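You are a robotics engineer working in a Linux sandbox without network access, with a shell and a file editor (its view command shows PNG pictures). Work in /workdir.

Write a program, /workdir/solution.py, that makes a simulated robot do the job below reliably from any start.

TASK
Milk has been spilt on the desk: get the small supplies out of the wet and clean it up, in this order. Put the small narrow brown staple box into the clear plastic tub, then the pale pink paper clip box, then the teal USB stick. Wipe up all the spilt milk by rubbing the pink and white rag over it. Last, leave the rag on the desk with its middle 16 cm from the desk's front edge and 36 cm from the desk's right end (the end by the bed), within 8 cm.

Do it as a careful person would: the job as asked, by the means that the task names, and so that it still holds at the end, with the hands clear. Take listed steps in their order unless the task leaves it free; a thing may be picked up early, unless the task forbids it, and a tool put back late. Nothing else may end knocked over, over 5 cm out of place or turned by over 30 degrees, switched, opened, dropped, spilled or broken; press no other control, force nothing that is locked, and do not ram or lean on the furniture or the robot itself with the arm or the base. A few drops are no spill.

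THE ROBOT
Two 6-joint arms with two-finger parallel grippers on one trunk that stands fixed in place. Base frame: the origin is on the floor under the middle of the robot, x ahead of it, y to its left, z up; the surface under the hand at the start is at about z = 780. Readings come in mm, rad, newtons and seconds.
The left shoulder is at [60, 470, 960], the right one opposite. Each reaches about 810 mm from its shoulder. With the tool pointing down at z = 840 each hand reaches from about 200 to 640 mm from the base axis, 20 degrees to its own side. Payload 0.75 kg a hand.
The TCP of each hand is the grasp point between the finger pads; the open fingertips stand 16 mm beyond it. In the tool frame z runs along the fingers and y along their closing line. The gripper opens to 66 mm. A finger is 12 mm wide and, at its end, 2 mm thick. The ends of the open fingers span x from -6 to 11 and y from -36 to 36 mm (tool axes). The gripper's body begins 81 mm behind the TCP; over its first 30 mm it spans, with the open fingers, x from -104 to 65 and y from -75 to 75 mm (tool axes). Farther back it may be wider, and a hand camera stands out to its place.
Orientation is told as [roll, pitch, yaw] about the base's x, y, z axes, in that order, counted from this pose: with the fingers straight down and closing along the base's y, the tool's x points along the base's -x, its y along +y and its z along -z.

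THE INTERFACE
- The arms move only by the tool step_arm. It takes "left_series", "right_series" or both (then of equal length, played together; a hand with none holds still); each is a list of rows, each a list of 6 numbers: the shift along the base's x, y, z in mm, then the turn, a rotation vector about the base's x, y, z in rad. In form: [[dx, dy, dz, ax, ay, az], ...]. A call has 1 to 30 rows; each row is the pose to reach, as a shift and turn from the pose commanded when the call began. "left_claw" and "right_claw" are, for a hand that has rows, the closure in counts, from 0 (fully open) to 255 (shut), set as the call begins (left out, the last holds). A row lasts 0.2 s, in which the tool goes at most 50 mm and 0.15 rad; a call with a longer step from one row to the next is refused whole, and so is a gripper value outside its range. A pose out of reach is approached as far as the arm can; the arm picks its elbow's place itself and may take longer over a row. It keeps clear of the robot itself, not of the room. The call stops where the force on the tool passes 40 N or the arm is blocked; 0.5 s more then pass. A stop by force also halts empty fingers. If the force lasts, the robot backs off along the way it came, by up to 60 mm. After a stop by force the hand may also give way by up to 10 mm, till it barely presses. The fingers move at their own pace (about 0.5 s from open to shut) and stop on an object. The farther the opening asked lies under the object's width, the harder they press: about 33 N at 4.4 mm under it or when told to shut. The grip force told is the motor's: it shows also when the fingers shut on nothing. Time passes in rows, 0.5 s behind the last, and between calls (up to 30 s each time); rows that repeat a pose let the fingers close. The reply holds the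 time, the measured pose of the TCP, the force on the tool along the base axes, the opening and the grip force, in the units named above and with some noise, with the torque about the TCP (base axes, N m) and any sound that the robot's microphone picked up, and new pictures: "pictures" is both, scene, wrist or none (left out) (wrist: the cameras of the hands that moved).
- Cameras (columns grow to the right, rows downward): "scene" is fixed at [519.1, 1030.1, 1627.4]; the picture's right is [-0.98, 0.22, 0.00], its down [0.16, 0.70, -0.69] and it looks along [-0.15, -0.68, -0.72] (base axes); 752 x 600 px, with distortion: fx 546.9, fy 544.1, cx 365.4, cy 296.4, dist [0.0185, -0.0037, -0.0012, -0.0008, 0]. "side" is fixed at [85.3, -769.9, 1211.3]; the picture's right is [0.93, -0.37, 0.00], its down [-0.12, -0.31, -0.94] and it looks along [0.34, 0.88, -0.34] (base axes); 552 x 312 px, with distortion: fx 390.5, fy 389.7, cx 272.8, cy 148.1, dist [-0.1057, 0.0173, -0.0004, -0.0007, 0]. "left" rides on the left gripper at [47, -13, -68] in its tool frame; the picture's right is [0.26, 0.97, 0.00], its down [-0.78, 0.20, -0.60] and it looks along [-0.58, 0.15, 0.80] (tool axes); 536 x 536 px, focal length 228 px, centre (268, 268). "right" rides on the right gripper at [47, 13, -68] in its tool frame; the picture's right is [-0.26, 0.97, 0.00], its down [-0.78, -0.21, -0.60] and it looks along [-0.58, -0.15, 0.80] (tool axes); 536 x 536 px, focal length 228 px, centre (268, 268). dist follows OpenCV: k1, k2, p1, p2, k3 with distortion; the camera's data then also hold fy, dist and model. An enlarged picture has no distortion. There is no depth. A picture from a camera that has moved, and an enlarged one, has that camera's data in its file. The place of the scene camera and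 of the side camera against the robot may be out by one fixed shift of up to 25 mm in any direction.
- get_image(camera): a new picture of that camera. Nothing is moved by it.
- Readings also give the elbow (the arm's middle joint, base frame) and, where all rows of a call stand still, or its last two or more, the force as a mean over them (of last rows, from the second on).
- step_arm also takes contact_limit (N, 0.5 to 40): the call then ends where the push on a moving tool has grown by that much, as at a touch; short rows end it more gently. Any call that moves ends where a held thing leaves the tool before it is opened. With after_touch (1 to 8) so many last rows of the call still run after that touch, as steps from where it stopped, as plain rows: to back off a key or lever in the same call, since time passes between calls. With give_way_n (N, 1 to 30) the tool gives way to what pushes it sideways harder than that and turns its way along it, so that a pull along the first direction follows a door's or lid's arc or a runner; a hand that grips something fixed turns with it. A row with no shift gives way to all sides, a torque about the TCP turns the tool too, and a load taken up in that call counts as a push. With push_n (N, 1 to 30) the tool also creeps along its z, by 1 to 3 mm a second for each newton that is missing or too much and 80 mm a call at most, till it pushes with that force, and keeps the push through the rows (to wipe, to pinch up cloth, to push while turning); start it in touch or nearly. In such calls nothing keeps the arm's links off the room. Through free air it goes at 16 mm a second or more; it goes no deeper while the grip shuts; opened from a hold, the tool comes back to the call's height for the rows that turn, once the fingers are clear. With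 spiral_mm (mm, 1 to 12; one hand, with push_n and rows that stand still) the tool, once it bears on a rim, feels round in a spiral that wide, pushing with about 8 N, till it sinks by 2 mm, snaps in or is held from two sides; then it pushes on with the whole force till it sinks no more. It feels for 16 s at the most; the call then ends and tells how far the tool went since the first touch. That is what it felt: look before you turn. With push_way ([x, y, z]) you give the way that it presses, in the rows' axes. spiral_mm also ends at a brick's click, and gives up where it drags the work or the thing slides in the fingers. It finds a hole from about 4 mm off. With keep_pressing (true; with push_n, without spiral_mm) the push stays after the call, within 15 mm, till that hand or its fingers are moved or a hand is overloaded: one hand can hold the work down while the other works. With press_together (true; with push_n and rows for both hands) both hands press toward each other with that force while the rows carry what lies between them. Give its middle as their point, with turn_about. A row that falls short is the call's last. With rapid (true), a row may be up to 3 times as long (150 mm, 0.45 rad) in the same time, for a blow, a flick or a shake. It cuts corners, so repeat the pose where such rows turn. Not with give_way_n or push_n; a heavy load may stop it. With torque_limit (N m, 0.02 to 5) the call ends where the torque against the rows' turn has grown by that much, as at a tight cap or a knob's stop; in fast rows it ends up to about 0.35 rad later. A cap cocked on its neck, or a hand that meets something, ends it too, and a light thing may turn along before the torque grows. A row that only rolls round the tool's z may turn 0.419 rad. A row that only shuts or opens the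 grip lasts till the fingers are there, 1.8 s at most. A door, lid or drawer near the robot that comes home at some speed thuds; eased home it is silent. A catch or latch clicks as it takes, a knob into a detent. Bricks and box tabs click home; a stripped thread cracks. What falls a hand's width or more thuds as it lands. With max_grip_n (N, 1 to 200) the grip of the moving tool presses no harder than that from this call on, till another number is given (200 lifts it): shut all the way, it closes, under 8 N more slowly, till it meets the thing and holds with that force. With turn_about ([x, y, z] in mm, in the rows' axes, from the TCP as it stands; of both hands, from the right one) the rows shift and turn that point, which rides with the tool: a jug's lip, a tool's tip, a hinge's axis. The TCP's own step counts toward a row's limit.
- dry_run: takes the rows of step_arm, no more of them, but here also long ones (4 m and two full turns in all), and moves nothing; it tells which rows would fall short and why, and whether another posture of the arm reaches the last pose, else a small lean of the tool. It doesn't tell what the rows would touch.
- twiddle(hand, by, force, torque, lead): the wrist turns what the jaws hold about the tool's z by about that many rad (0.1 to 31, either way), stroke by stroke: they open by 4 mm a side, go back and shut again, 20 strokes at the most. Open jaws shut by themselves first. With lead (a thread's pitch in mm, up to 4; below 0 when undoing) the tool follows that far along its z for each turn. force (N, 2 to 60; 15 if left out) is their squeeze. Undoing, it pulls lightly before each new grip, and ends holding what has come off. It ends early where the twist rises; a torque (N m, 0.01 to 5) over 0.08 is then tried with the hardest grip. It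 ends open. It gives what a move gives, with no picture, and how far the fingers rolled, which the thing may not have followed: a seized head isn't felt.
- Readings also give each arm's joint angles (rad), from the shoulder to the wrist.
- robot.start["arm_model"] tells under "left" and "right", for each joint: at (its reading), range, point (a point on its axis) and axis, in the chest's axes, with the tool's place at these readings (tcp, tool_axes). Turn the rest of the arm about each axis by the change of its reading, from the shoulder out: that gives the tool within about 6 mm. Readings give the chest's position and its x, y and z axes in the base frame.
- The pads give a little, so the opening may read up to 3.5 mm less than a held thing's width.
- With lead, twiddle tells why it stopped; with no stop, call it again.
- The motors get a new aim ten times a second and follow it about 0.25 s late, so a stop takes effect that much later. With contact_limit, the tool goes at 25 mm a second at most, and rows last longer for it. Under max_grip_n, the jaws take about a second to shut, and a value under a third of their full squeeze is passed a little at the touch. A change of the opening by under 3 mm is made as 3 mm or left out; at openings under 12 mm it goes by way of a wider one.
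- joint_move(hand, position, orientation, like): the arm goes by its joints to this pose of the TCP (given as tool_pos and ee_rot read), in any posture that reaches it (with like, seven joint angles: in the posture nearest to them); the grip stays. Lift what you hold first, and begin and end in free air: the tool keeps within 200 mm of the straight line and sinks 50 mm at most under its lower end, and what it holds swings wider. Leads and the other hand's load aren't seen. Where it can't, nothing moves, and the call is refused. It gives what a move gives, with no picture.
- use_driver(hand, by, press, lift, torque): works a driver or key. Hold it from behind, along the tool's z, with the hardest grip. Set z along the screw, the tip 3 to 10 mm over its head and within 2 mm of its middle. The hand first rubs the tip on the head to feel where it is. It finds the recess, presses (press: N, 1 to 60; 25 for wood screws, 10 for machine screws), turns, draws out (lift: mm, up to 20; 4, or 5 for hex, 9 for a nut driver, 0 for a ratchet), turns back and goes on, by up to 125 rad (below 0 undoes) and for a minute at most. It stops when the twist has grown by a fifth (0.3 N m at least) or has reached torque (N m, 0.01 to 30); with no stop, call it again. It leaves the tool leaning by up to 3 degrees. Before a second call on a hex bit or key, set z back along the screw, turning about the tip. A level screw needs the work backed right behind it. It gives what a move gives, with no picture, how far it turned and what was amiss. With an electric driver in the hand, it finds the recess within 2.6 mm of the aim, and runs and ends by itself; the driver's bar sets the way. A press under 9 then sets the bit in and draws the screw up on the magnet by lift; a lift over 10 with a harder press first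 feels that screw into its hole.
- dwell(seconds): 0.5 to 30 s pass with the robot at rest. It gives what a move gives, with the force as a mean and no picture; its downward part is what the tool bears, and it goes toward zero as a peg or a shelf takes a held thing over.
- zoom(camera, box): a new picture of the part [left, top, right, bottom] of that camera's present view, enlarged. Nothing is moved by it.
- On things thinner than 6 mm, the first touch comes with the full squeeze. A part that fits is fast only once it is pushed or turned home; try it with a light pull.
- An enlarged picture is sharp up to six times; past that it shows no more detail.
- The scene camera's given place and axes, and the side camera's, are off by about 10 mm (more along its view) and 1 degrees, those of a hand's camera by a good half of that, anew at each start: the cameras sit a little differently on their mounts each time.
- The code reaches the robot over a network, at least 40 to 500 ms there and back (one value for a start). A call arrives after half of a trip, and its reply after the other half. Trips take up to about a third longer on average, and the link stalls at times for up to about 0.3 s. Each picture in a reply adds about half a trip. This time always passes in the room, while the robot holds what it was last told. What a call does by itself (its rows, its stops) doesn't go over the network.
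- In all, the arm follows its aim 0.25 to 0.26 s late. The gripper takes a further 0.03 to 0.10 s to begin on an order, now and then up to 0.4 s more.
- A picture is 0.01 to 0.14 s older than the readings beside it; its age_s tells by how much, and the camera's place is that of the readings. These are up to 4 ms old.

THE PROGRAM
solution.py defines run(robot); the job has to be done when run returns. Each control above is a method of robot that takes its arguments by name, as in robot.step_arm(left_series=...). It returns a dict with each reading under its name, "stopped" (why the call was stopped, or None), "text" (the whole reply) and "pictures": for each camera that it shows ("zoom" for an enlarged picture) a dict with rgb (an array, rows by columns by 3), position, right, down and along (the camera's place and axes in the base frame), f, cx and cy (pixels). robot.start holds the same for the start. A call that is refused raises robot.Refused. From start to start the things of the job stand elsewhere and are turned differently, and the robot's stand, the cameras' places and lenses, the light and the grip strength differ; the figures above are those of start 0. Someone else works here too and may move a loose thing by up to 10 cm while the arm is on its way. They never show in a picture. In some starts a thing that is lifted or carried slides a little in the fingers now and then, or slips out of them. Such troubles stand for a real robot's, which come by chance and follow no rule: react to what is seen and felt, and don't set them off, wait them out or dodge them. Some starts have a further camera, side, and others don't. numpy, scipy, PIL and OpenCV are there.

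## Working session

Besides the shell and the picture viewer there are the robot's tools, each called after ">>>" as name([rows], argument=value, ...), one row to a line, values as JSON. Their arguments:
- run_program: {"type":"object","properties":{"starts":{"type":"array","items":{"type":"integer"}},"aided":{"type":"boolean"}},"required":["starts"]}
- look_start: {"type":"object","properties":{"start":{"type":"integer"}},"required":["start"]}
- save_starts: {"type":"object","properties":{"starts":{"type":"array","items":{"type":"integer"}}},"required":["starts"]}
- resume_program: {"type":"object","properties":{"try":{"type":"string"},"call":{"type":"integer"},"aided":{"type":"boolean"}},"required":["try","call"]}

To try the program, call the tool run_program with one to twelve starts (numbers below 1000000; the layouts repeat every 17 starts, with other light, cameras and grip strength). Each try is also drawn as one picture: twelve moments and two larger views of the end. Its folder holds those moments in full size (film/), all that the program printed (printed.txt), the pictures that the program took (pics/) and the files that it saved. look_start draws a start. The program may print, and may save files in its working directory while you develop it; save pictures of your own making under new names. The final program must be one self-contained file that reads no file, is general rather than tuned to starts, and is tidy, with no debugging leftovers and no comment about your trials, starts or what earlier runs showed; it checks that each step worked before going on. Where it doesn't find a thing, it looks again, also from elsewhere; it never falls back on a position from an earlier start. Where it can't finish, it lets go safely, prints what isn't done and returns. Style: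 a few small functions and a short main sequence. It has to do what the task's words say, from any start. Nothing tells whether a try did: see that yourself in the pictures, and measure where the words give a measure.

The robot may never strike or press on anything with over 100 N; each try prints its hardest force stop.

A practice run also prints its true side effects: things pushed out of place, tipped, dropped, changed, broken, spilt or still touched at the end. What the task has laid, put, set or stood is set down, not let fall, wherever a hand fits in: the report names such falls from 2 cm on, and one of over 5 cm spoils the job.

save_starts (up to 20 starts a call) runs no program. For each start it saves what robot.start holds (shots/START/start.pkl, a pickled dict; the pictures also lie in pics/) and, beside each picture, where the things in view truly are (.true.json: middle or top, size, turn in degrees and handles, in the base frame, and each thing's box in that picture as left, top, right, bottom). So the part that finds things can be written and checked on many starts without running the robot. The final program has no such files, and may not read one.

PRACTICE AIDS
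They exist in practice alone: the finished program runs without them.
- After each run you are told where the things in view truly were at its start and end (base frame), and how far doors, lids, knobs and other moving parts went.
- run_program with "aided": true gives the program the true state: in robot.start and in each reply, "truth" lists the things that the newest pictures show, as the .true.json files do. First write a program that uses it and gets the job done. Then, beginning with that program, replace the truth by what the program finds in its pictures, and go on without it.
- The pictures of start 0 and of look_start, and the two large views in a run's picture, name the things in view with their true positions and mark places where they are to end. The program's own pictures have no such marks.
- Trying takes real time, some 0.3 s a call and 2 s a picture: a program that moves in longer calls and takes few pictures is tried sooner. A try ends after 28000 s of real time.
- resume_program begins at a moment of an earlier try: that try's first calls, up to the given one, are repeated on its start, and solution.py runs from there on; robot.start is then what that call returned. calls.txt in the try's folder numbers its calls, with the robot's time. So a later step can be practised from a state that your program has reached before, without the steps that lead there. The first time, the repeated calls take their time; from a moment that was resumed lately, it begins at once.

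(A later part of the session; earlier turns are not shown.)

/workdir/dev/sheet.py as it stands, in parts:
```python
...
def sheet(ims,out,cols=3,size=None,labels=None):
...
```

>>> run_program(starts=[17,18,19,20,21,22], aided=true)

```text
start 17: the program ran to its end; ended at 38 s after 19 calls; force stops 0; side effects: none; picture: runs/005_start17/film.png
truly, at the start (base frame, mm): staple box middle [412.0, -21.0, 793.0], turned 179.0 degrees; clear tub middle [365.0, 274.0, 810.0], turned -57.0 degrees; paper clip box middle [284.0, 57.0, 791.0], turned 12.0 degrees; usb stick middle [275.0, -51.0, 784.0], turned -90.0 degrees; pink rag middle [569.0, -317.0, 788.0], its own corners [[487.0, -251.0, 781.0], [535.0, -373.0, 781.0], [646.0, -392.0, 785.0], [647.0, -240.0, 781.0]], 46% lying open; front desk strip top [355.0, 235.0, 780.0], turned -90.0 degrees; right key middle [735.0, -286.0, 796.0], slid to -0.0 (shut 0.0, open 3.0); number pad zero key middle [735.0, -319.0, 796.0], slid to -0.0 (shut 0.0, open 3.0); down key middle [735.0, -267.0, 796.0], slid to -0.0 (shut 0.0, open 3.0); number pad dot key middle [735.0, -347.0, 796.0], slid to -0.0 (shut 0.0, open 3.0); left key middle [735.0, -248.0, 796.0], slid to -0.0 (shut 0.0, open 3.0); number pad enter key middle [745.0, -366.0, 796.0], slid to -0.0 (shut 0.0, open 3.0); number pad one key middle [754.0, -310.0, 796.0], slid to -0.0 (shut 0.0, open 3.0); number pad two key middle [754.0, -329.0, 796.0], slid to -0.0 (shut 0.0, open 3.0); up key middle [754.0, -267.0, 796.0], slid to -0.0 (shut 0.0, open 3.0); number pad three key middle [754.0, -347.0, 796.0], slid to -0.0 (shut 0.0, open 3.0)
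truly, at the end (base frame, mm): staple box middle [412.0, -21.0, 793.0], turned 179.0 degrees; clear tub middle [365.0, 274.0, 810.0], turned -57.0 degrees; paper clip box middle [284.0, 57.0, 791.0], turned 12.0 degrees; usb stick middle [275.0, -51.0, 784.0], turned -90.0 degrees; pink rag middle [569.0, -317.0, 788.0], its own corners [[487.0, -251.0, 781.0], [535.0, -373.0, 781.0], [646.0, -392.0, 785.0], [647.0, -240.0, 781.0]], 46% lying open; front desk strip top [355.0, 235.0, 780.0], turned -90.0 degrees; near power lead middle [586.0, 254.0, 786.0]; crumpled plastic bag middle [596.0, 238.0, 784.0], its own corners [[509.0, 341.0, 787.0], [519.0, 152.0, 780.0], [680.0, 134.0, 781.0], [678.0, 334.0, 780.0]], 80% lying open; near lead plug middle [609.0, 233.0, 800.0], turned 35.0 degrees; near lead connector middle [654.0, 268.0, 789.0], turned -174.0 degrees; small bubble wrap scrap middle [665.0, 295.0, 798.0], its own corners [[611.0, 310.0, 790.0], [646.0, 242.0, 809.0], [718.0, 281.0, 787.0], [681.0, 348.0, 783.0]], 95% lying open
truly, parts that move: right key slides from 0 (shut) to 3 (open) mm: -0 at the start, -0 to -0 on the way, -0 at the end; number pad zero key slides from 0 (shut) to 3 (open) mm: -0 at the start, -0 to -0 on the way, -0 at the end; down key slides from 0 (shut) to 3 (open) mm: -0 at the start, -0 to -0 on the way, -0 at the end; number pad dot key slides from 0 (shut) to 3 (open) mm: -0 at the start, -0 to -0 on the way, -0 at the end; left key slides from 0 (shut) to 3 (open) mm: -0 at the start, -0 to -0 on the way, -0 at the end; number pad enter key slides from 0 (shut) to 3 (open) mm: -0 at the start, -0 to -0 on the way, -0 at the end; number pad one key slides from 0 (shut) to 3 (open) mm: -0 at the start, -0 to -0 on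 the way, -0 at the end; number pad two key slides from 0 (shut) to 3 (open) mm: -0 at the start, -0 to -0 on the way, -0 at the end
both [array([ 1., -2., -6.]), array([ 0., -2.,  3.])] None []
both [array([-4.,  1.,  1.]), array([-2., -1.,  1.])] None []
both [array([ 3., -0., -5.]), array([  1.,   1., -14.])] None []
both [array([2., 0., 2.]), array([ 2.,  1., -0.])] None []
left to [ 415.  274. 1000.] err [-5.8  4.4  4.2] [-0.6  0.5 -0.1] F [-12.9, 7.6, -4.8] w 66.0 0.1 None 10.6 []
right to [412. -21. 920.] err [-1.5 -2.5  1.4] [-0.1 -0.4  0.3] F [-18.0, -25.0, -5.1] w 66.0 0.0 None 13.4 []
right to [412. -21. 860.] err [-1.  -1.   2.8] [ 0.  -0.6  0.4] F [1.2, 1.2, 5.0] w 66.0 0.2 None 14.9 []
staple box [412.0, -21.0, 793.0] [412.0, -21.0, 793.0]
right to [412. -21. 940.] err [-1.8 -2.5  1.1] [-0.1 -0.4  0.2] F [-19.0, -25.4, -6.3] w 66.0 0.1 None 16.2 []
right to [ 300 -300 1000] err [-0.5  1.2 -2.3] [-0.3  0.1 -0.1] F [10.8, 10.3, 1.0] w 66.0 0.1 None 18.5 []
left to [284.  57. 920.] err [-2.9  4.3  2.3] [0.  1.2 0.7] F [-10.0, 18.8, -3.5] w 66.0 0.0 None 21.9 []
left to [284.  57. 860.] err [-1.1  1.4  7.7] [-0.6  1.   0.2] F [2.5, -4.6, 6.4] w 66.0 0.1 None 23.4 []
paper clip box [284.0, 57.0, 791.0] [284.0, 57.0, 791.0]
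left to [284.  57. 940.] err [ -2.6   6.  -16.6] [1.9 2.5 0.1] F [-2.2, 1.6, -9.6] w 66.0 0.1 None 24.6 []
left to [ 300  300 1000] err [ 0.4 -0.3  0.8] [-0.3  0.5 -0.4] F [10.9, -8.9, 1.8] w 66.0 0.0 None 27.9 []
left to [275. -51. 920.] err [-1.7  5.8  0.3] [0.6 1.6 0.5] F [-13.4, 31.9, -5.7] w 66.0 0.1 None 31.7 []
left to [275. -51. 860.] err [-1.1  3.5  5.5] [-0.2  1.3  0.1] F [2.3, -6.1, 5.9] w 66.0 0.0 None 33.2 []
usb stick [275.0, -51.0, 784.0] [275.0, -51.0, 784.0]
left to [275. -51. 940.] err [-0.8  3.2 -6.2] [ 0.8  1.7 -0.2] F [-11.4, 27.4, -8.0] w 66.0 0.0 None 34.4 []
left to [ 300  300 1000] err [ 1.1 -1.4  0.6] [-0.3  0.2 -0.4] F [12.5, -9.3, 2.4] w 66.0 0.1 None 38.1 []

start 18: the program ran to its end; ended at 45 s after 19 calls; force stops 0; side effects: none; picture: runs/005_start18/film.png
truly, at the start (base frame, mm): staple box middle [452.0, -63.0, 793.0], turned 159.0 degrees; clear tub middle [351.0, 370.0, 810.0], turned -6.0 degrees; paper clip box middle [380.0, 120.0, 791.0], turned -41.0 degrees; usb stick middle [275.0, -1.0, 784.0], turned -90.0 degrees; pink rag middle [569.0, -267.0, 788.0], its own corners [[487.0, -201.0, 781.0], [535.0, -323.0, 781.0], [646.0, -342.0, 785.0], [647.0, -190.0, 781.0]], 46% lying open; front desk strip top [355.0, 285.0, 780.0], turned -90.0 degrees; near power lead middle [586.0, 303.0, 786.0]; crumpled plastic bag middle [596.0, 288.0, 784.0], its own corners [[509.0, 391.0, 787.0], [519.0, 202.0, 780.0], [680.0, 184.0, 781.0], [678.0, 383.0, 780.0]], 80% lying open; near lead plug middle [609.0, 283.0, 800.0], turned 35.0 degrees; video lead middle [657.0, 104.0, 784.0]; near lead connector middle [654.0, 318.0, 789.0], turned -174.0 degrees; top paper sheet middle [689.0, 64.0,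 806.0], its own corners [[574.0, 151.0, 794.0], [594.0, -44.0, 796.0], [804.0, -22.0, 817.0], [783.0, 173.0, 815.0]], 100% lying open; bottom paper sheet middle [688.0, 63.0, 805.0], its own corners [[576.0, 153.0, 794.0], [589.0, -42.0, 795.0], [800.0, -28.0, 816.0], [786.0, 168.0, 815.0]], 100% lying open; middle paper sheet middle [690.0, 65.0, 806.0], its own corners [[572.0, 148.0, 794.0], [598.0, -46.0, 797.0], [808.0, -17.0, 817.0], [781.0, 177.0, 815.0]], 100% lying open; near video lead plug middle [687.0, 231.0, 788.0], turned 172.0 degrees; lower blue folder cover middle [674.0, -13.0, 796.0], turned to -0.0 degrees (shut 0.0, open 178.0)
truly, at the end (base frame, mm): staple box middle [452.0, -63.0, 793.0], turned 159.0 degrees; clear tub middle [351.0, 370.0, 810.0], turned -6.0 degrees; paper clip box middle [380.0, 120.0, 791.0], turned -41.0 degrees; usb stick middle [275.0, -1.0, 784.0], turned -90.0 degrees; pink rag middle [569.0, -267.0, 788.0], its own corners [[487.0, -201.0, 781.0], [535.0, -323.0, 781.0], [646.0, -342.0, 785.0], [647.0, -190.0, 781.0]], 46% lying open; front desk strip top [355.0, 285.0, 780.0], turned -90.0 degrees; near power lead middle [586.0, 303.0, 786.0]; crumpled plastic bag middle [596.0, 288.0, 784.0], its own corners [[509.0, 391.0, 787.0], [519.0, 202.0, 780.0], [680.0, 184.0, 781.0], [678.0, 383.0, 780.0]], 80% lying open; near lead plug middle [609.0, 283.0, 800.0], turned 35.0 degrees; near lead connector middle [654.0, 318.0, 789.0], turned -174.0 degrees; small bubble wrap scrap middle [665.0, 345.0, 798.0], its own corners [[611.0, 360.0, 790.0], [646.0, 292.0, 809.0], [718.0, 331.0, 787.0], [681.0, 398.0, 783.0]], 95% lying open; near video lead plug middle [687.0, 231.0, 788.0], turned 172.0 degrees
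truly, parts that move: lower blue folder cover turns from 0 (shut) to 178 (open) degrees: -0 at the start, -0 to -0 on the way, -0 at the end; number pad dot key slides from 0 (shut) to 3 (open) mm: -0 at the start, -0 to -0 on the way, -0 at the end; number pad zero key slides from 0 (shut) to 3 (open) mm: -0 at the start, -0 to -0 on the way, -0 at the end; number pad enter key slides from 0 (shut) to 3 (open) mm: -0 at the start, -0 to -0 on the way, -0 at the end; right key slides from 0 (shut) to 3 (open) mm: -0 at the start, -0 to -0 on the way, -0 at the end; number pad three key slides from 0 (shut) to 3 (open) mm: -0 at the start, -0 to -0 on the way, -0 at the end; number pad two key slides from 0 (shut) to 3 (open) mm: -0 at the start, -0 to -0 on the way, -0 at the end; down key slides from 0 (shut) to 3 (open) mm: -0 at the start, -0 to -0 on the way, -0 at the end
both [array([-1.,  2.,  3.]), array([-1., -0.,  3.])] None []
both [array([ 1., -1.,  3.]), array([1., 0., 2.])] None []
both [array([ 2., -3., -5.]), array([  3.,   0., -14.])] None []
both [array([ 5., -2.,  2.]), array([5., 1., 0.])] None []
left to [ 401.  370. 1000.] err [-1.7 -0.7  4.9] [-0.6  0.3  0.1] F [-13.0, 3.1, -3.7] w 66.0 0.1 None 11.6 []
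right to [452. -63. 920.] err [-2.9 -1.2 -1.1] [-0.  -0.1  0.2] F [-23.5, -24.3, -6.6] w 66.0 0.0 None 14.6 []
right to [452. -63. 860.] err [-1.7  0.1  3.1] [ 0.3 -0.4  0.2] F [5.6, 5.5, 6.1] w 66.0 0.0 None 16.3 []
staple box [452.0, -63.0, 793.0] [452.0, -63.0, 793.0]
right to [452. -63. 940.] err [-3.1 -1.2 -9.7] [-0.6  0.4  0.2] F [-18.2, -19.7, -7.4] w 66.0 0.1 None 17.8 []
right to [ 300 -300 1000] err [1.7 2.6 0.4] [ 0.1  0.4 -0.2] F [10.7, 9.2, 1.8] w 66.0 0.0 None 20.1 []
left to [380. 120. 920.] err [-1.5  2.1  2. ] [0.5 1.8 0.3] F [-12.4, 13.9, -1.8] w 66.0 0.1 None 25.3 []
left to [380. 120. 860.] err [-0.7  0.5  6.6] [0.3 1.6 0.2] F [2.4, -3.1, 6.0] w 66.0 0.1 None 27.1 []
paper clip box [380.0, 120.0, 791.0] [380.0, 120.0, 791.0]
left to [380. 120. 940.] err [ -2.2   2.6 -18.2] [2.2 3.4 0.1] F [-0.3, 0.8, -9.4] w 66.0 0.1 None 28.6 []
left to [ 300  300 1000] err [ 1.5 -1.7 -0.2] [-0.3  0.3 -0.5] F [11.7, -8.0, 1.4] w 66.0 0.0 None 33.5 []
left to [275.  -1. 920.] err [0.2 3.5 1. ] [0.1 1.4 0.2] F [-9.0, 20.5, -3.8] w 66.0 0.0 None 37.5 []
left to [275.  -1. 860.] err [0.  2.6 3.1] [-0.3  1.2  0.2] F [2.9, -3.5, 5.4] w 66.0 0.1 None 39.2 []
usb stick [275.0, -1.0, 784.0] [275.0, -1.0, 784.0]
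left to [275.  -1. 940.] err [ -0.6   4.  -18.2] [2.1 2.4 0. ] F [0.3, 2.1, -8.4] w 66.0 0.0 None 40.8 []
left to [ 300  300 1000] err [ 2.2 -2.8  0. ] [-0.1  0.3 -0.4] F [11.5, -8.7, 1.6] w 66.0 0.0 None 44.5 []

start 19: the program ran to its end; ended at 39 s after 19 calls; force stops 0; side effects: none; picture: runs/005_start19/film.png
truly, at the start (base frame, mm): staple box middle [447.0, 120.0, 793.0], turned 60.0 degrees; clear tub middle [310.0, 304.0, 810.0], turned -172.0 degrees; paper clip box middle [246.0, 112.0, 791.0], turned -73.0 degrees; usb stick middle [275.0, -1.0, 784.0], turned -90.0 degrees; pink rag middle [569.0, -267.0, 788.0], its own corners [[487.0, -201.0, 781.0], [535.0, -323.0, 781.0], [646.0, -342.0, 785.0], [647.0, -190.0, 781.0]], 46% lying open; front desk strip top [355.0, 285.0, 780.0], turned -90.0 degrees; near power lead middle [586.0, 304.0, 786.0]; crumpled plastic bag middle [596.0, 288.0, 784.0], its own corners [[509.0, 391.0, 787.0], [519.0, 202.0, 780.0], [680.0, 184.0, 781.0], [678.0, 384.0, 780.0]], 80% lying open; near lead plug middle [609.0, 283.0, 800.0], turned 35.0 degrees; video lead middle [657.0, 104.0, 784.0]; lower blue folder cover middle [674.0, -12.0, 796.0], turned to -0.0 degrees (shut 0.0, open 178.0); lower blue folder middle [673.0, -13.0, 794.0], turned -86.0 degrees; near lead connector middle [654.0, 318.0, 789.0], turned -174.0 degrees; top paper sheet middle [689.0, 65.0, 806.0], its own corners [[574.0, 151.0, 794.0], [594.0, -44.0, 796.0], [804.0, -22.0, 817.0], [783.0, 173.0, 815.0]], 100% lying open; bottom paper sheet middle [688.0, 63.0, 805.0], its own corners [[576.0, 154.0, 794.0], [589.0, -42.0, 795.0], [800.0, -28.0, 816.0], [786.0, 168.0, 815.0]], 100% lying open; middle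 paper sheet middle [690.0, 65.0, 806.0], its own corners [[572.0, 148.0, 794.0], [598.0, -46.0, 797.0], [808.0, -17.0, 817.0], [781.0, 177.0, 815.0]], 100% lying open
truly, at the end (base frame, mm): staple box middle [444.0, 180.0, 793.0], turned 63.0 degrees; clear tub middle [310.0, 304.0, 810.0], turned -172.0 degrees; paper clip box middle [246.0, 112.0, 791.0], turned -73.0 degrees; usb stick middle [275.0, -1.0, 784.0], turned -90.0 degrees; pink rag middle [569.0, -267.0, 788.0], its own corners [[487.0, -201.0, 781.0], [535.0, -323.0, 781.0], [646.0, -342.0, 785.0], [647.0, -190.0, 781.0]], 46% lying open; front desk strip top [355.0, 285.0, 780.0], turned -90.0 degrees; near power lead middle [586.0, 304.0, 786.0]; crumpled plastic bag middle [596.0, 288.0, 784.0], its own corners [[509.0, 391.0, 787.0], [519.0, 202.0, 780.0], [680.0, 184.0, 781.0], [678.0, 384.0, 780.0]], 80% lying open; near lead plug middle [609.0, 283.0, 800.0], turned 35.0 degrees; near lead connector middle [654.0, 318.0, 789.0], turned -174.0 degrees; small bubble wrap scrap middle [665.0, 345.0, 798.0], its own corners [[611.0, 360.0, 790.0], [646.0, 292.0, 809.0], [718.0, 331.0, 787.0], [681.0, 398.0, 783.0]], 95% lying open; near video lead plug middle [687.0, 231.0, 788.0], turned 172.0 degrees
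truly, parts that move: lower blue folder cover turns from 0 (shut) to 178 (open) degrees: -0 at the start, -0 to -0 on the way, -0 at the end; number pad dot key slides from 0 (shut) to 3 (open) mm: -0 at the start, -0 to -0 on the way, -0 at the end; number pad zero key slides from 0 (shut) to 3 (open) mm: -0 at the start, -0 to -0 on the way, -0 at the end; number pad enter key slides from 0 (shut) to 3 (open) mm: -0 at the start, -0 to -0 on the way, -0 at the end; right key slides from 0 (shut) to 3 (open) mm: -0 at the start, -0 to -0 on the way, -0 at the end; number pad three key slides from 0 (shut) to 3 (open) mm: -0 at the start, -0 to -0 on the way, -0 at the end; upper blue folder cover turns from 0 (shut) to 178 (open) degrees: -0 at the start, -0 to -0 on the way, -0 at the end
both [array([-2.,  2.,  3.]), array([  0.,   5., -11.])] None []
both [array([-2., -0.,  1.]), array([-3.,  3.,  1.])] None []
both [array([ 1., -1., -9.]), array([ 3.,  4., -8.])] None []
both [array([6., 0., 1.]), array([4., 3., 3.])] None []
left to [ 360.  304. 1000.] err [-2.4  3.7  2.6] [-0.4  0.2  0. ] F [-10.7, 6.6, -3.4] w 66.1 0.0 None 9.9 []
left to [447. 120. 920.] err [-1.5  4.4  0.3] [0.5 2.  0.5] F [-17.5, 16.7, -4.1] w 66.1 0.0 None 14.6 []
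left to [447. 120. 860.] err [-1.   1.   5.5] [0.2 1.6 0.3] F [4.6, -4.2, 5.9] w 66.1 0.1 None 16.1 []
staple box [447.0, 120.0, 793.0] [445.0, 177.0, 793.0]
left to [447. 120. 940.] err [ -4.4   4.8 -19.8] [2.1 3.6 0.2] F [-3.2, 2.7, -9.0] w 66.1 0.0 None 17.4 []
left to [ 300  300 1000] err [ 0.4 -1.6 -0.8] [ 0.   0.3 -0.2] F [10.1, -7.8, 0.7] w 66.1 0.1 None 21.9 []
left to [246. 112. 920.] err [1.4 6.8 1.2] [ 0.4 -0.2  0.1] F [-5.5, 14.0, -0.1] w 66.1 0.1 None 24.0 []
left to [246. 112. 860.] err [1.6 4.  7.8] [-0.5 -0.6  0.1] F [2.1, -2.8, 7.2] w 66.1 0.1 None 25.5 []
paper clip box [246.0, 112.0, 791.0] [246.0, 112.0, 791.0]
left to [246. 112. 940.] err [ -1.2   4.6 -13.8] [1.7 0.5 0.1] F [-0.1, 1.4, -9.0] w 66.1 0.0 None 26.8 []
left to [ 300  300 1000] err [ 2.3 -1.4  0.1] [-0.2  0.1 -0.1] F [11.1, -9.6, 1.2] w 66.1 0.0 None 28.6 []
left to [275.  -1. 920.] err [ 2.8  3.8 -1.1] [0.4 1.2 0.3] F [-9.0, 21.3, -4.0] w 66.1 0.1 None 32.5 []
left to [275.  -1. 860.] err [1.9 1.8 3.7] [0.1 1.  0.2] F [2.6, -4.2, 6.2] w 66.1 0.0 None 34.0 []
usb stick [275.0, -1.0, 784.0] [275.0, -1.0, 784.0]
left to [275.  -1. 940.] err [  1.7   3.  -20.5] [2.4 2.2 0.1] F [-1.1, 2.9, -9.0] w 66.1 0.0 None 35.3 []
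left to [ 300  300 1000] err [ 3.4 -2.5 -1.4] [-0.2  0.2 -0.3] F [11.9, -9.4, 1.9] w 66.1 0.1 None 38.9 []

start 20: the program ran to its end; ended at 37 s after 19 calls; force stops 0; side effects: none; picture: runs/005_start20/film.png
truly, at the start (base frame, mm): staple box middle [357.0, 2.0, 793.0], turned -171.0 degrees; clear tub middle [309.0, 257.0, 810.0], turned 89.0 degrees; paper clip box middle [323.0, 90.0, 791.0], turned 109.0 degrees; usb stick middle [275.0, -1.0, 784.0], turned -90.0 degrees; pink rag middle [569.0, -267.0, 788.0], its own corners [[487.0, -201.0, 781.0], [535.0, -323.0, 781.0], [646.0, -342.0, 785.0], [647.0, -190.0, 781.0]], 46% lying open; front desk strip top [355.0, 285.0, 780.0], turned -90.0 degrees
truly, at the end (base frame, mm): staple box middle [357.0, 2.0, 793.0], turned -171.0 degrees; clear tub middle [309.0, 257.0, 810.0], turned 89.0 degrees; paper clip box middle [323.0, 90.0, 791.0], turned 109.0 degrees; usb stick middle [275.0, -1.0, 784.0], turned -90.0 degrees; pink rag middle [569.0, -267.0, 788.0], its own corners [[487.0, -201.0, 781.0], [535.0, -323.0, 781.0], [646.0, -342.0, 785.0], [647.0, -190.0, 781.0]], 46% lying open; front desk strip top [355.0, 285.0, 780.0], turned -90.0 degrees; near power lead middle [586.0, 303.0, 786.0]; crumpled plastic bag middle [596.0, 288.0, 784.0], its own corners [[509.0, 391.0, 787.0], [519.0, 202.0, 780.0], [680.0, 184.0, 781.0], [678.0, 383.0, 780.0]], 80% lying open; near lead plug middle [609.0, 283.0, 800.0], turned 35.0 degrees; near lead connector middle [654.0, 318.0, 789.0], turned -174.0 degrees; small bubble wrap scrap middle [665.0, 345.0, 798.0], its own corners [[611.0, 360.0, 790.0], [646.0, 292.0, 809.0], [718.0, 331.0, 787.0], [681.0,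 398.0, 783.0]], 95% lying open; near video lead plug middle [687.0, 231.0, 788.0], turned 172.0 degrees
truly, parts that move: lower blue folder cover turns from 0 (shut) to 178 (open) degrees: -0 at the start, -0 to -0 on the way, -0 at the end; number pad dot key slides from 0 (shut) to 3 (open) mm: -0 at the start, -0 to -0 on the way, -0 at the end; number pad zero key slides from 0 (shut) to 3 (open) mm: -0 at the start, -0 to -0 on the way, -0 at the end; number pad enter key slides from 0 (shut) to 3 (open) mm: -0 at the start, -0 to -0 on the way, -0 at the end; right key slides from 0 (shut) to 3 (open) mm: -0 at the start, -0 to -0 on the way, -0 at the end; number pad three key slides from 0 (shut) to 3 (open) mm: -0 at the start, -0 to -0 on the way, -0 at the end; number pad two key slides from 0 (shut) to 3 (open) mm: -0 at the start, -0 to -0 on the way, -0 at the end; upper blue folder cover turns from 0 (shut) to 178 (open) degrees: -0 at the start, -0 to -0 on the way, -0 at the end
both [array([-1.,  0.,  5.]), array([ 1.,  2., -7.])] None []
both [array([-1.,  1.,  2.]), array([-2., -0.,  2.])] None []
both [array([ 2., -0., -5.]), array([  2.,   0., -12.])] None []
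both [array([3., 1., 2.]), array([ 4., -0.,  2.])] None []
left to [ 359.  257. 1000.] err [-3.1  3.8  3.8] [-0.5  0.4  0. ] F [-11.0, 8.4, -2.8] w 66.0 0.0 None 11.1 []
left to [357.   2. 920.] err [-1.4  5.9  0.2] [-0.3 -0.2 -0.1] F [-14.5, 24.4, -4.3] w 66.0 0.2 None 13.5 []
left to [357.   2. 860.] err [-0.1  4.1  5.4] [-0.5 -0.4 -0. ] F [3.6, -4.6, 6.0] w 66.0 0.1 None 15.1 []
staple box [357.0, 2.0, 793.0] [357.0, 2.0, 793.0]
left to [357.   2. 940.] err [ -0.8   4.2 -16.6] [ 1.2  0.8 -0.1] F [-5.7, 9.4, -7.8] w 66.0 0.0 None 16.6 []
left to [ 300  300 1000] err [ 1.3 -0.4 -1.3] [-0.2  0.4  0.1] F [11.0, -9.4, 0.6] w 66.0 0.1 None 18.9 []
left to [323.  90. 920.] err [-1.6  4.8  1.7] [-0.1 -0.7  0. ] F [-9.6, 15.0, -3.2] w 66.0 0.0 None 21.2 []
left to [323.  90. 860.] err [0.1 2.5 6.7] [-0.4 -0.7 -0.1] F [3.0, -3.1, 7.0] w 66.0 0.0 None 22.9 []
paper clip box [323.0, 90.0, 791.0] [323.0, 90.0, 791.0]
left to [323.  90. 940.] err [ -1.8   4.9 -15.5] [1.6 0.7 0. ] F [-1.2, 0.6, -9.5] w 66.0 0.0 None 24.3 []
left to [ 300  300 1000] err [ 0.3 -1.8  0.7] [-0.2  0.3  0.1] F [11.8, -9.5, 1.4] w 66.0 0.0 None 26.2 []
left to [275.  -1. 920.] err [-1.   4.7  0.2] [0.2 1.2 0.6] F [-9.7, 20.7, -3.9] w 66.0 0.1 None 30.1 []
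left to [275.  -1. 860.] err [0.  2.3 4.9] [-0.1  1.   0.6] F [1.9, -3.4, 5.2] w 66.0 0.1 None 31.7 []
usb stick [275.0, -1.0, 784.0] [275.0, -1.0, 784.0]
left to [275.  -1. 940.] err [ -1.5   4.5 -21.4] [2.3 2.2 0.3] F [-0.6, 1.6, -8.4] w 66.0 0.0 None 33.1 []
left to [ 300  300 1000] err [-0.1 -0.7 -0.9] [-0.2  0.5 -0.4] F [9.1, -7.4, -0.9] w 66.0 0.0 None 36.9 []

start 21: the program ran to its end; ended at 40 s after 19 calls; force stops 0; side effects: none; picture: runs/005_start21/film.png
truly, at the start (base frame, mm): staple box middle [420.0, -24.0, 793.0], turned 75.0 degrees; clear tub middle [387.0, 366.0, 810.0], turned 101.0 degrees; paper clip box middle [420.0, 126.0, 791.0], turned 155.0 degrees; usb stick middle [325.0, -1.0, 784.0], turned -90.0 degrees; pink rag middle [619.0, -267.0, 788.0], its own corners [[537.0, -201.0, 781.0], [585.0, -323.0, 781.0], [696.0, -342.0, 785.0], [697.0, -190.0, 781.0]], 46% lying open; front desk strip top [405.0, 285.0, 780.0], turned -90.0 degrees; near power lead middle [636.0, 304.0, 786.0]; crumpled plastic bag middle [646.0, 288.0, 784.0], its own corners [[559.0, 391.0, 787.0], [569.0, 202.0, 780.0], [730.0, 184.0, 781.0], [728.0, 384.0, 780.0]], 80% lying open; near lead plug middle [659.0, 283.0, 800.0], turned 35.0 degrees
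truly, at the end (base frame, mm): staple box middle [420.0, -24.0, 793.0], turned 75.0 degrees; clear tub middle [387.0, 366.0, 810.0], turned 101.0 degrees; paper clip box middle [420.0, 126.0, 791.0], turned 155.0 degrees; usb stick middle [325.0, -1.0, 784.0], turned -90.0 degrees; pink rag middle [619.0, -267.0, 788.0], its own corners [[537.0, -201.0, 781.0], [585.0, -323.0, 781.0], [696.0, -342.0, 785.0], [697.0, -190.0, 781.0]], 46% lying open; front desk strip top [405.0, 285.0, 780.0], turned -90.0 degrees; near power lead middle [636.0, 304.0, 786.0]; crumpled plastic bag middle [646.0, 288.0, 784.0], its own corners [[559.0, 391.0, 787.0], [569.0, 202.0, 780.0], [730.0, 184.0, 781.0], [728.0, 384.0, 780.0]], 80% lying open; near lead plug middle [659.0, 283.0, 800.0], turned 35.0 degrees
truly, parts that move: lower blue folder cover turns from 0 (shut) to 178 (open) degrees: -0 at the start, -0 to -0 on the way, -0 at the end; number pad dot key slides from 0 (shut) to 3 (open) mm: -0 at the start, -0 to -0 on the way, -0 at the end; number pad zero key slides from 0 (shut) to 3 (open) mm: -0 at the start, -0 to -0 on the way, -0 at the end; number pad enter key slides from 0 (shut) to 3 (open) mm: -0 at the start, -0 to -0 on the way, -0 at the end; right key slides from 0 (shut) to 3 (open) mm: -0 at the start, -0 to -0 on the way, -0 at the end; number pad three key slides from 0 (shut) to 3 (open) mm: -0 at the start, -0 to -0 on the way, -0 at the end; down key slides from 0 (shut) to 3 (open) mm: -0 at the start, -0 to -0 on the way, -0 at the end; socket one switch turns from -11 (shut) to 11 (open) degrees: -11 at the start, -11 to -11 on the way, -11 at the end
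both [array([  2.,  -1., -11.]), array([ 0.,  2., -6.])] None []
both [array([-2., -1.,  2.]), array([ 0., -2.,  1.])] None []
both [array([ 0., -3., -3.]), array([ 2., -0., -9.])] None []
both [array([ 3., -0.,  4.]), array([ 1., -0.,  3.])] None []
left to [ 437.  366. 1000.] err [-2.8  0.8  4.5] [-0.6  0.4  0. ] F [-13.3, 2.8, -3.1] w 66.0 0.0 None 9.4 []
right to [420. -24. 920.] err [-1.3 -2.1 -0.6] [ 0.   1.5 -0.4] F [-20.8, -25.6, -5.5] w 66.0 0.1 None 12.6 []
right to [420. -24. 860.] err [-0.8 -1.5  3.7] [ 0.2  1.4 -0.2] F [4.4, 5.8, 6.2] w 66.0 0.0 None 14.1 []
staple box [420.0, -24.0, 793.0] [420.0, -24.0, 793.0]
right to [420. -24. 940.] err [-0.7 -1.8 -2. ] [-0.   1.5 -0. ] F [-18.1, -23.1, -5.7] w 66.0 0.1 None 15.3 []
right to [ 300 -300 1000] err [0.5 2.7 2.9] [0.4 0.4 0.4] F [9.5, 9.4, 1.1] w 66.0 0.1 None 18.3 []
left to [420. 126. 920.] err [-3.5  4.1  0.9] [0.4 1.9 0.1] F [-11.4, 10.6, -0.7] w 66.0 0.0 None 22.7 []
left to [420. 126. 860.] err [-1.2  2.5  5.9] [0.1 1.4 0.2] F [3.7, -2.4, 6.1] w 66.0 0.1 None 24.1 []
paper clip box [420.0, 126.0, 791.0] [420.0, 126.0, 791.0]
left to [420. 126. 940.] err [ -3.9   2.4 -17.4] [1.9 3.4 0. ] F [-0.1, 1.0, -8.0] w 66.0 0.0 None 25.3 []
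left to [ 300  300 1000] err [ 2.  -1.   1.3] [-0.4  0.3 -0.3] F [10.5, -7.9, 1.3] w 66.0 0.1 None 29.5 []
left to [325.  -1. 920.] err [-0.6  3.6 -0.8] [-0.1  1.4  0.5] F [-12.2, 21.6, -3.8] w 66.0 0.0 None 33.3 []
left to [325.  -1. 860.] err [0.1 3.1 3.4] [-0.4  1.1  0.4] F [2.3, -3.2, 4.9] w 66.0 0.1 None 34.7 []
usb stick [325.0, -1.0, 784.0] [325.0, -1.0, 784.0]
left to [325.  -1. 940.] err [ -1.    3.8 -19.6] [1.8 2.4 0.1] F [-1.3, 4.0, -7.7] w 66.0 0.1 None 36.0 []
left to [ 300  300 1000] err [ 0.7 -1.   2.3] [-0.2  0.5 -0.4] F [10.4, -8.3, 1.9] w 66.0 0.1 None 39.6 []

start 22: the program ran to its end; ended at 37 s after 19 calls; force stops 0; side effects: none; picture: runs/005_start22/film.png
truly, at the start (base frame, mm): staple box middle [452.0, -22.0, 793.0], turned 46.0 degrees; clear tub middle [382.0, 189.0, 810.0], turned -101.0 degrees; paper clip box middle [334.0, -35.0, 791.0], turned 159.0 degrees; usb stick middle [275.0, -1.0, 784.0], turned -90.0 degrees; pink rag middle [569.0, -267.0, 788.0], its own corners [[487.0, -201.0, 781.0], [535.0, -323.0, 781.0], [646.0, -342.0, 785.0], [647.0, -190.0, 781.0]], 46% lying open; front desk strip top [355.0, 285.0, 780.0], turned -90.0 degrees
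truly, at the end (base frame, mm): staple box middle [453.0, -90.0, 793.0], turned 55.0 degrees; clear tub middle [382.0, 189.0, 810.0], turned -101.0 degrees; paper clip box middle [334.0, -35.0, 791.0], turned 159.0 degrees; usb stick middle [275.0, -1.0, 784.0], turned -90.0 degrees; pink rag middle [569.0, -267.0, 788.0], its own corners [[487.0, -201.0, 781.0], [535.0, -323.0, 781.0], [646.0, -342.0, 785.0], [647.0, -190.0, 781.0]], 46% lying open; front desk strip top [355.0, 285.0, 780.0], turned -90.0 degrees; near power lead middle [586.0, 303.0, 786.0]; crumpled plastic bag middle [596.0, 288.0, 784.0], its own corners [[509.0, 391.0, 787.0], [519.0, 202.0, 780.0], [680.0, 184.0, 781.0], [678.0, 383.0, 780.0]], 80% lying open; near lead plug middle [609.0, 283.0, 800.0], turned 35.0 degrees; near lead connector middle [654.0, 318.0, 789.0], turned -174.0 degrees; small bubble wrap scrap middle [665.0, 345.0, 798.0], its own corners [[611.0, 360.0, 790.0], [646.0, 292.0, 809.0], [718.0, 331.0, 787.0], [681.0, 398.0, 783.0]], 95% lying open; near video lead plug middle [687.0, 231.0, 788.0], turned 172.0 degrees
truly, parts that move: lower blue folder cover turns from 0 (shut) to 178 (open) degrees: -0 at the start, -0 to -0 on the way, -0 at the end; number pad dot key slides from 0 (shut) to 3 (open) mm: -0 at the start, -0 to -0 on the way, -0 at the end; number pad zero key slides from 0 (shut) to 3 (open) mm: -0 at the start, -0 to -0 on the way, -0 at the end; number pad enter key slides from 0 (shut) to 3 (open) mm: -0 at the start, -0 to -0 on the way, -0 at the end; right key slides from 0 (shut) to 3 (open) mm: -0 at the start, -0 to -0 on the way, -0 at the end; number pad three key slides from 0 (shut) to 3 (open) mm: -0 at the start, -0 to -0 on the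 way, -0 at the end; number pad two key slides from 0 (shut) to 3 (open) mm: -0 at the start, -0 to -0 on the way, -0 at the end; down key slides from 0 (shut) to 3 (open) mm: -0 at the start, -0 to -0 on the way, -0 at the end
both [array([ 0., -2., -8.]), array([-3., -3.,  4.])] None []
both [array([-2.,  0.,  0.]), array([-4., -1.,  2.])] None []
both [array([ 3., -4., -7.]), array([  4.,   0., -15.])] None []
both [array([3., 1., 0.]), array([ 4.,  1., -2.])] None []
left to [ 432.  189. 1000.] err [-3.1  4.4  3.3] [-0.8  0.1  0. ] F [-14.8, 12.0, -6.2] w 65.9 0.0 None 9.9 []
right to [452. -22. 920.] err [ -5.5 -13.3  -1.5] [-0.1  1.1 -1.5] F [-8.3, -10.3, -0.4] w 65.9 0.0 None 12.6 ['right hand out of reach, approached as far as the arm can: row 9 (row 9: the arm is stretched; short by 10.0 mm and 0.017 rad)']
right to [452. -22. 860.] err [ -7.7 -15.5 -21.4] [-1.3  2.3 -1.5] F [25.7, 27.9, -2.9] w 65.9 0.0 None 14.0 []
staple box [452.0, -22.0, 793.0] [453.0, -90.0, 793.0]
right to [452. -22. 940.] err [ -6.  -12.4 -14.4] [ 0.4  0.7 -1.2] F [-5.7, -8.9, 0.2] w 65.9 0.0 None 15.2 ['right hand out of reach, approached as far as the arm can: row 2 (row 2: the arm is stretched; short by 16.0 mm and 0.0 rad)']
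right to [ 300 -300 1000] err [ -1.4 -10.4 -11.2] [ 0.   0.4 -0.8] F [11.4, 8.7, 0.7] w 65.9 0.1 None 17.9 []
right to [334. -35. 920.] err [ -6.1 -13.8 -10.8] [ 0.4  0.7 -1.5] F [-11.3, -18.3, -2.5] w 65.9 0.1 None 21.1 []
right to [334. -35. 860.] err [ -5.1 -10.7  -7.2] [ 0.8  0.4 -1.5] F [2.3, 3.1, 6.2] w 65.9 0.0 None 22.5 []
paper clip box [334.0, -35.0, 791.0] [334.0, -35.0, 791.0]
right to [334. -35. 940.] err [ -6.5 -12.7 -31.1] [-1.6  1.9 -1.4] F [-0.5, 0.1, -8.3] w 65.9 0.0 None 23.8 []
right to [ 300 -300 1000] err [ -4.9  -7.8 -12.4] [ 0.   0.2 -0.6] F [10.4, 7.8, 0.2] w 65.9 0.0 None 26.7 []
left to [275.  -1. 920.] err [-1.2  5.3  1.3] [0.3 1.5 0.6] F [-9.3, 21.1, -3.7] w 65.9 0.1 None 30.5 []
left to [275.  -1. 860.] err [-0.9  2.   5.5] [-0.2  1.2  0.6] F [2.7, -2.6, 6.0] w 65.9 0.1 None 31.9 []
usb stick [275.0, -1.0, 784.0] [275.0, -1.0, 784.0]
left to [275.  -1. 940.] err [ -2.4   4.9 -21.2] [2.4 2.4 0.4] F [-0.2, 0.8, -8.4] w 65.9 0.1 None 33.1 []
left to [ 300  300 1000] err [-0.9 -1.   0.7] [-0.3  0.4 -0.5] F [11.5, -9.5, 1.9] w 65.9 0.0 None 36.7 []
```

```bash
cd /workdir; cat > dev/t1.py <<'EOF'
import pickle,glob,cv2,numpy as np,sys
sys.path.insert(0,'dev'); from sheet import sheet
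ims=[];lab=[]
for d in sorted(glob.glob('runs/005_*')):
    L=pickle.load(open(d+'/log.pkl','rb'))
    for hand in('left','right'):
        P=[o['pictures'][hand]['rgb'] for n,k,o in L[:5] if hand in o.get('pictures',{})]
        m=np.max([cv2.GaussianBlur(p.astype(np.float32),(0,0),1)@np.float32([1,0,-1]) for p in P],0)
        ims.append(np.clip(m*3,0,255).astype(np.uint8)[130:400]);lab.append(d[-2:]+hand)
sheet(ims,'view/a.png',3,None,lab)
EOF
python3 dev/t1.py
```

```text
(no output)
```

View /workdir/view/a.png

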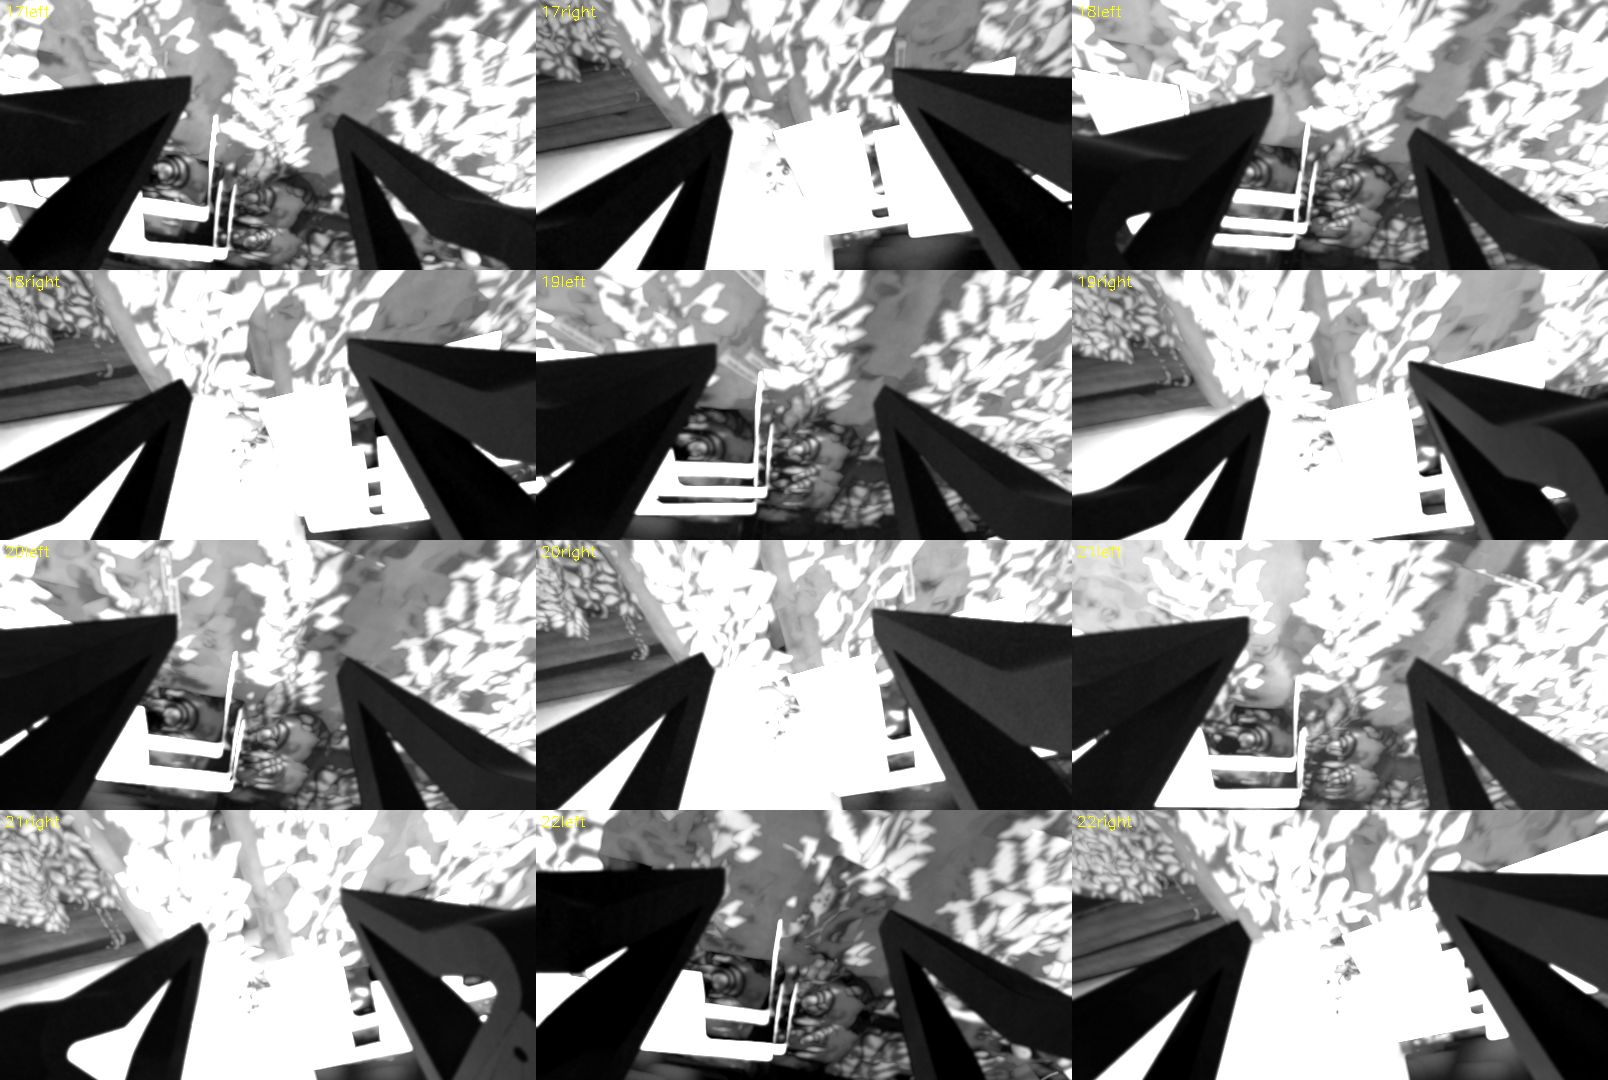

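```bash
cd /workdir; cat > dev/t2.py <<'EOF'
import pickle,glob,cv2,numpy as np,sys
from scipy.spatial.transform import Rotation as Rot
from scipy.optimize import minimize
from scipy.ndimage import map_coordinates
sys.path.insert(0,'dev'); from sheet import sheet
DOWN=np.diag([-1.,1,-1])
D=[]
for d in sorted(glob.glob('runs/005_*')):
    L=pickle.load(open(d+'/log.pkl','rb'))
    for hand in('left','right'):
        O=[o for n,k,o in L if hand in o.get('pictures',{})]
        m=np.max([cv2.GaussianBlur(o['pictures'][hand]['rgb'].astype(np.float32),(0,0),.8)@np.float32([1,0,-1]) for o in O],0)
        m=cv2.GaussianBlur(np.clip(m,5,40),(0,0),1.0)
        o=O[1];p=o['pictures'][hand];Rt=Rot.from_euler('xyz',o[hand+'_ee_rot']).as_matrix()@DOWN
        Rc=np.array([p['right'],p['down'],p['along']])@Rt; c=Rt.T@(p['position']-o[hand+'_tool_pos'])
        D.append((d[-2:]+hand,m,Rc,c,O[0]['pictures'][hand]['rgb']))
print(D[0][2],D[0][3],D[2][2],D[2][3],D[1][3])
def outline(g,s):
    B=np.array([g[0],s*g[1],16]);C=np.array([g[2],s*33,16])
    return np.array([B+[g[3]*25,s*g[4]*25,-25],B,C,C+[g[5]*40,0,-40]])
def proj(P,Rc,c):
    q=(P-c)@Rc.T; return 267.5+227.6*q[:,:2]/q[:,2:]
def score(t,g,m,Rc,c,w=2):
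    S=0
    for s in(-1,1):
        U=proj(outline(g,s),Rc,c+t)
        for a,b,n in zip(U,U[1:],(30,12,30)):
            d=(b-a)/np.linalg.norm(b-a); nn=np.array([d[1],-d[0]])*-s
            p=a+np.linspace(.03,.97,n)[:,None]*(b-a)
            f=lambda q: map_coordinates(m,q[:,::-1].T,order=1,mode='nearest')
            S+=(f(p+w*nn)-f(p-w*nn)).sum()
    return -S/144
g=np.array([6.5,34,-1.5,.25,.45,-.25]);T=np.zeros((len(D),3))
for it in range(5):
    for i,(n,m,Rc,c,_) in enumerate(D):
        for w in ((16,8,4,2) if it==0 else (3,2)):
            T[i]=minimize(score,T[i],(g,m,Rc,c,w),method='Nelder-Mead',options=dict(initial_simplex=T[i]+np.vstack([np.zeros(3),np.eye(3)*w/2]),xatol=.05,fatol=.01)).x
    f=lambda g:np.mean([score(T[i],g,m,Rc,c,3 if it<2 else 2) for i,(n,m,Rc,c,_) in enumerate(D)])
    g=minimize(f,g,method='Nelder-Mead',options=dict(initial_simplex=g+np.vstack([np.zeros(6),np.diag([.5,.5,.5,.05,.05,.05])]),xatol=.005,fatol=.01)).x
    print(g.round(3),f(g),T.mean(0).round(1),T.std(0).round(1))
ims=[]
for i,(n,m,Rc,c,rgb) in enumerate(D):
    print(n,T[i].round(1),round(score(T[i],g,m,Rc,c),1))
    im=cv2.resize(rgb[:,:,::-1],None,fx=2,fy=2)
    for s in(-1,1): cv2.polylines(im,[np.int32(proj(outline(g,s),Rc,c+T[i])*2+1)],False,(0,255,0))
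    ims.append(im[300:800])
sheet(ims[:4],'view/a.png',2)
EOF
python3 dev/t2.py
```

```text
[[ 2.56017203e-01  9.66656073e-01 -7.74031739e-04]
 [-7.76257989e-01  2.05070869e-01 -5.96071484e-01]
 [-5.76141461e-01  1.53179286e-01  8.02850655e-01]] [ 46.17471374 -12.52693499 -67.37025836] [[ 2.57433115e-01  9.66292040e-01  6.81477147e-04]
 [-7.74129080e-01  2.06597758e-01 -5.98477304e-01]
 [-5.78449016e-01  1.53560947e-01  8.01144470e-01]] [ 48.60126956 -13.3917955  -67.6777394 ] [ 47.78154814  12.57563214 -68.88306856]
[ 7.202 33.276 -1.796  0.197  0.487 -0.218] -23.7147 [-2.2  1.3  2.4] [5.4 2.9 5.7]
[ 7.191 33.181 -1.941  0.219  0.423 -0.205] -24.127954 [-2.2  1.3  2.4] [5.4 2.9 5.7]
[ 7.257 33.173 -1.859  0.227  0.383 -0.209] -20.509819 [-2.2  1.3  2.3] [5.3 2.9 5.7]
[ 7.271 33.136 -1.846  0.229  0.376 -0.21 ] -20.524971 [-2.3  1.2  2.4] [5.3 2.8 5.7]
[ 7.27  33.128 -1.85   0.23   0.376 -0.21 ] -20.528109 [-2.3  1.2  2.4] [5.3 2.9 5.7]
17left [ 2.4  0.8 -4.4] -20.8
17right [-5.6 -3.4  7.7] -22.6
18left [ 6.7 -3.1 -3.4] -18.8
18right [-4.6 -0.1  3. ] -23.8
19left [-4.3  3.3  4.3] -21.0
19right [ 5.8  3.4 -0.7] -22.7
20left [-3.6  5.4  5.6] -20.2
20right [-6.4  4.4  6.7] -19.3
21left [-3.1  4.7  5.6] -18.2
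21right [ 3.8 -0.6 -7.2] -19.1
22left [-8.3  0.6 -1.6] -19.3
22right [-10.   -0.4  13.3] -20.4
```

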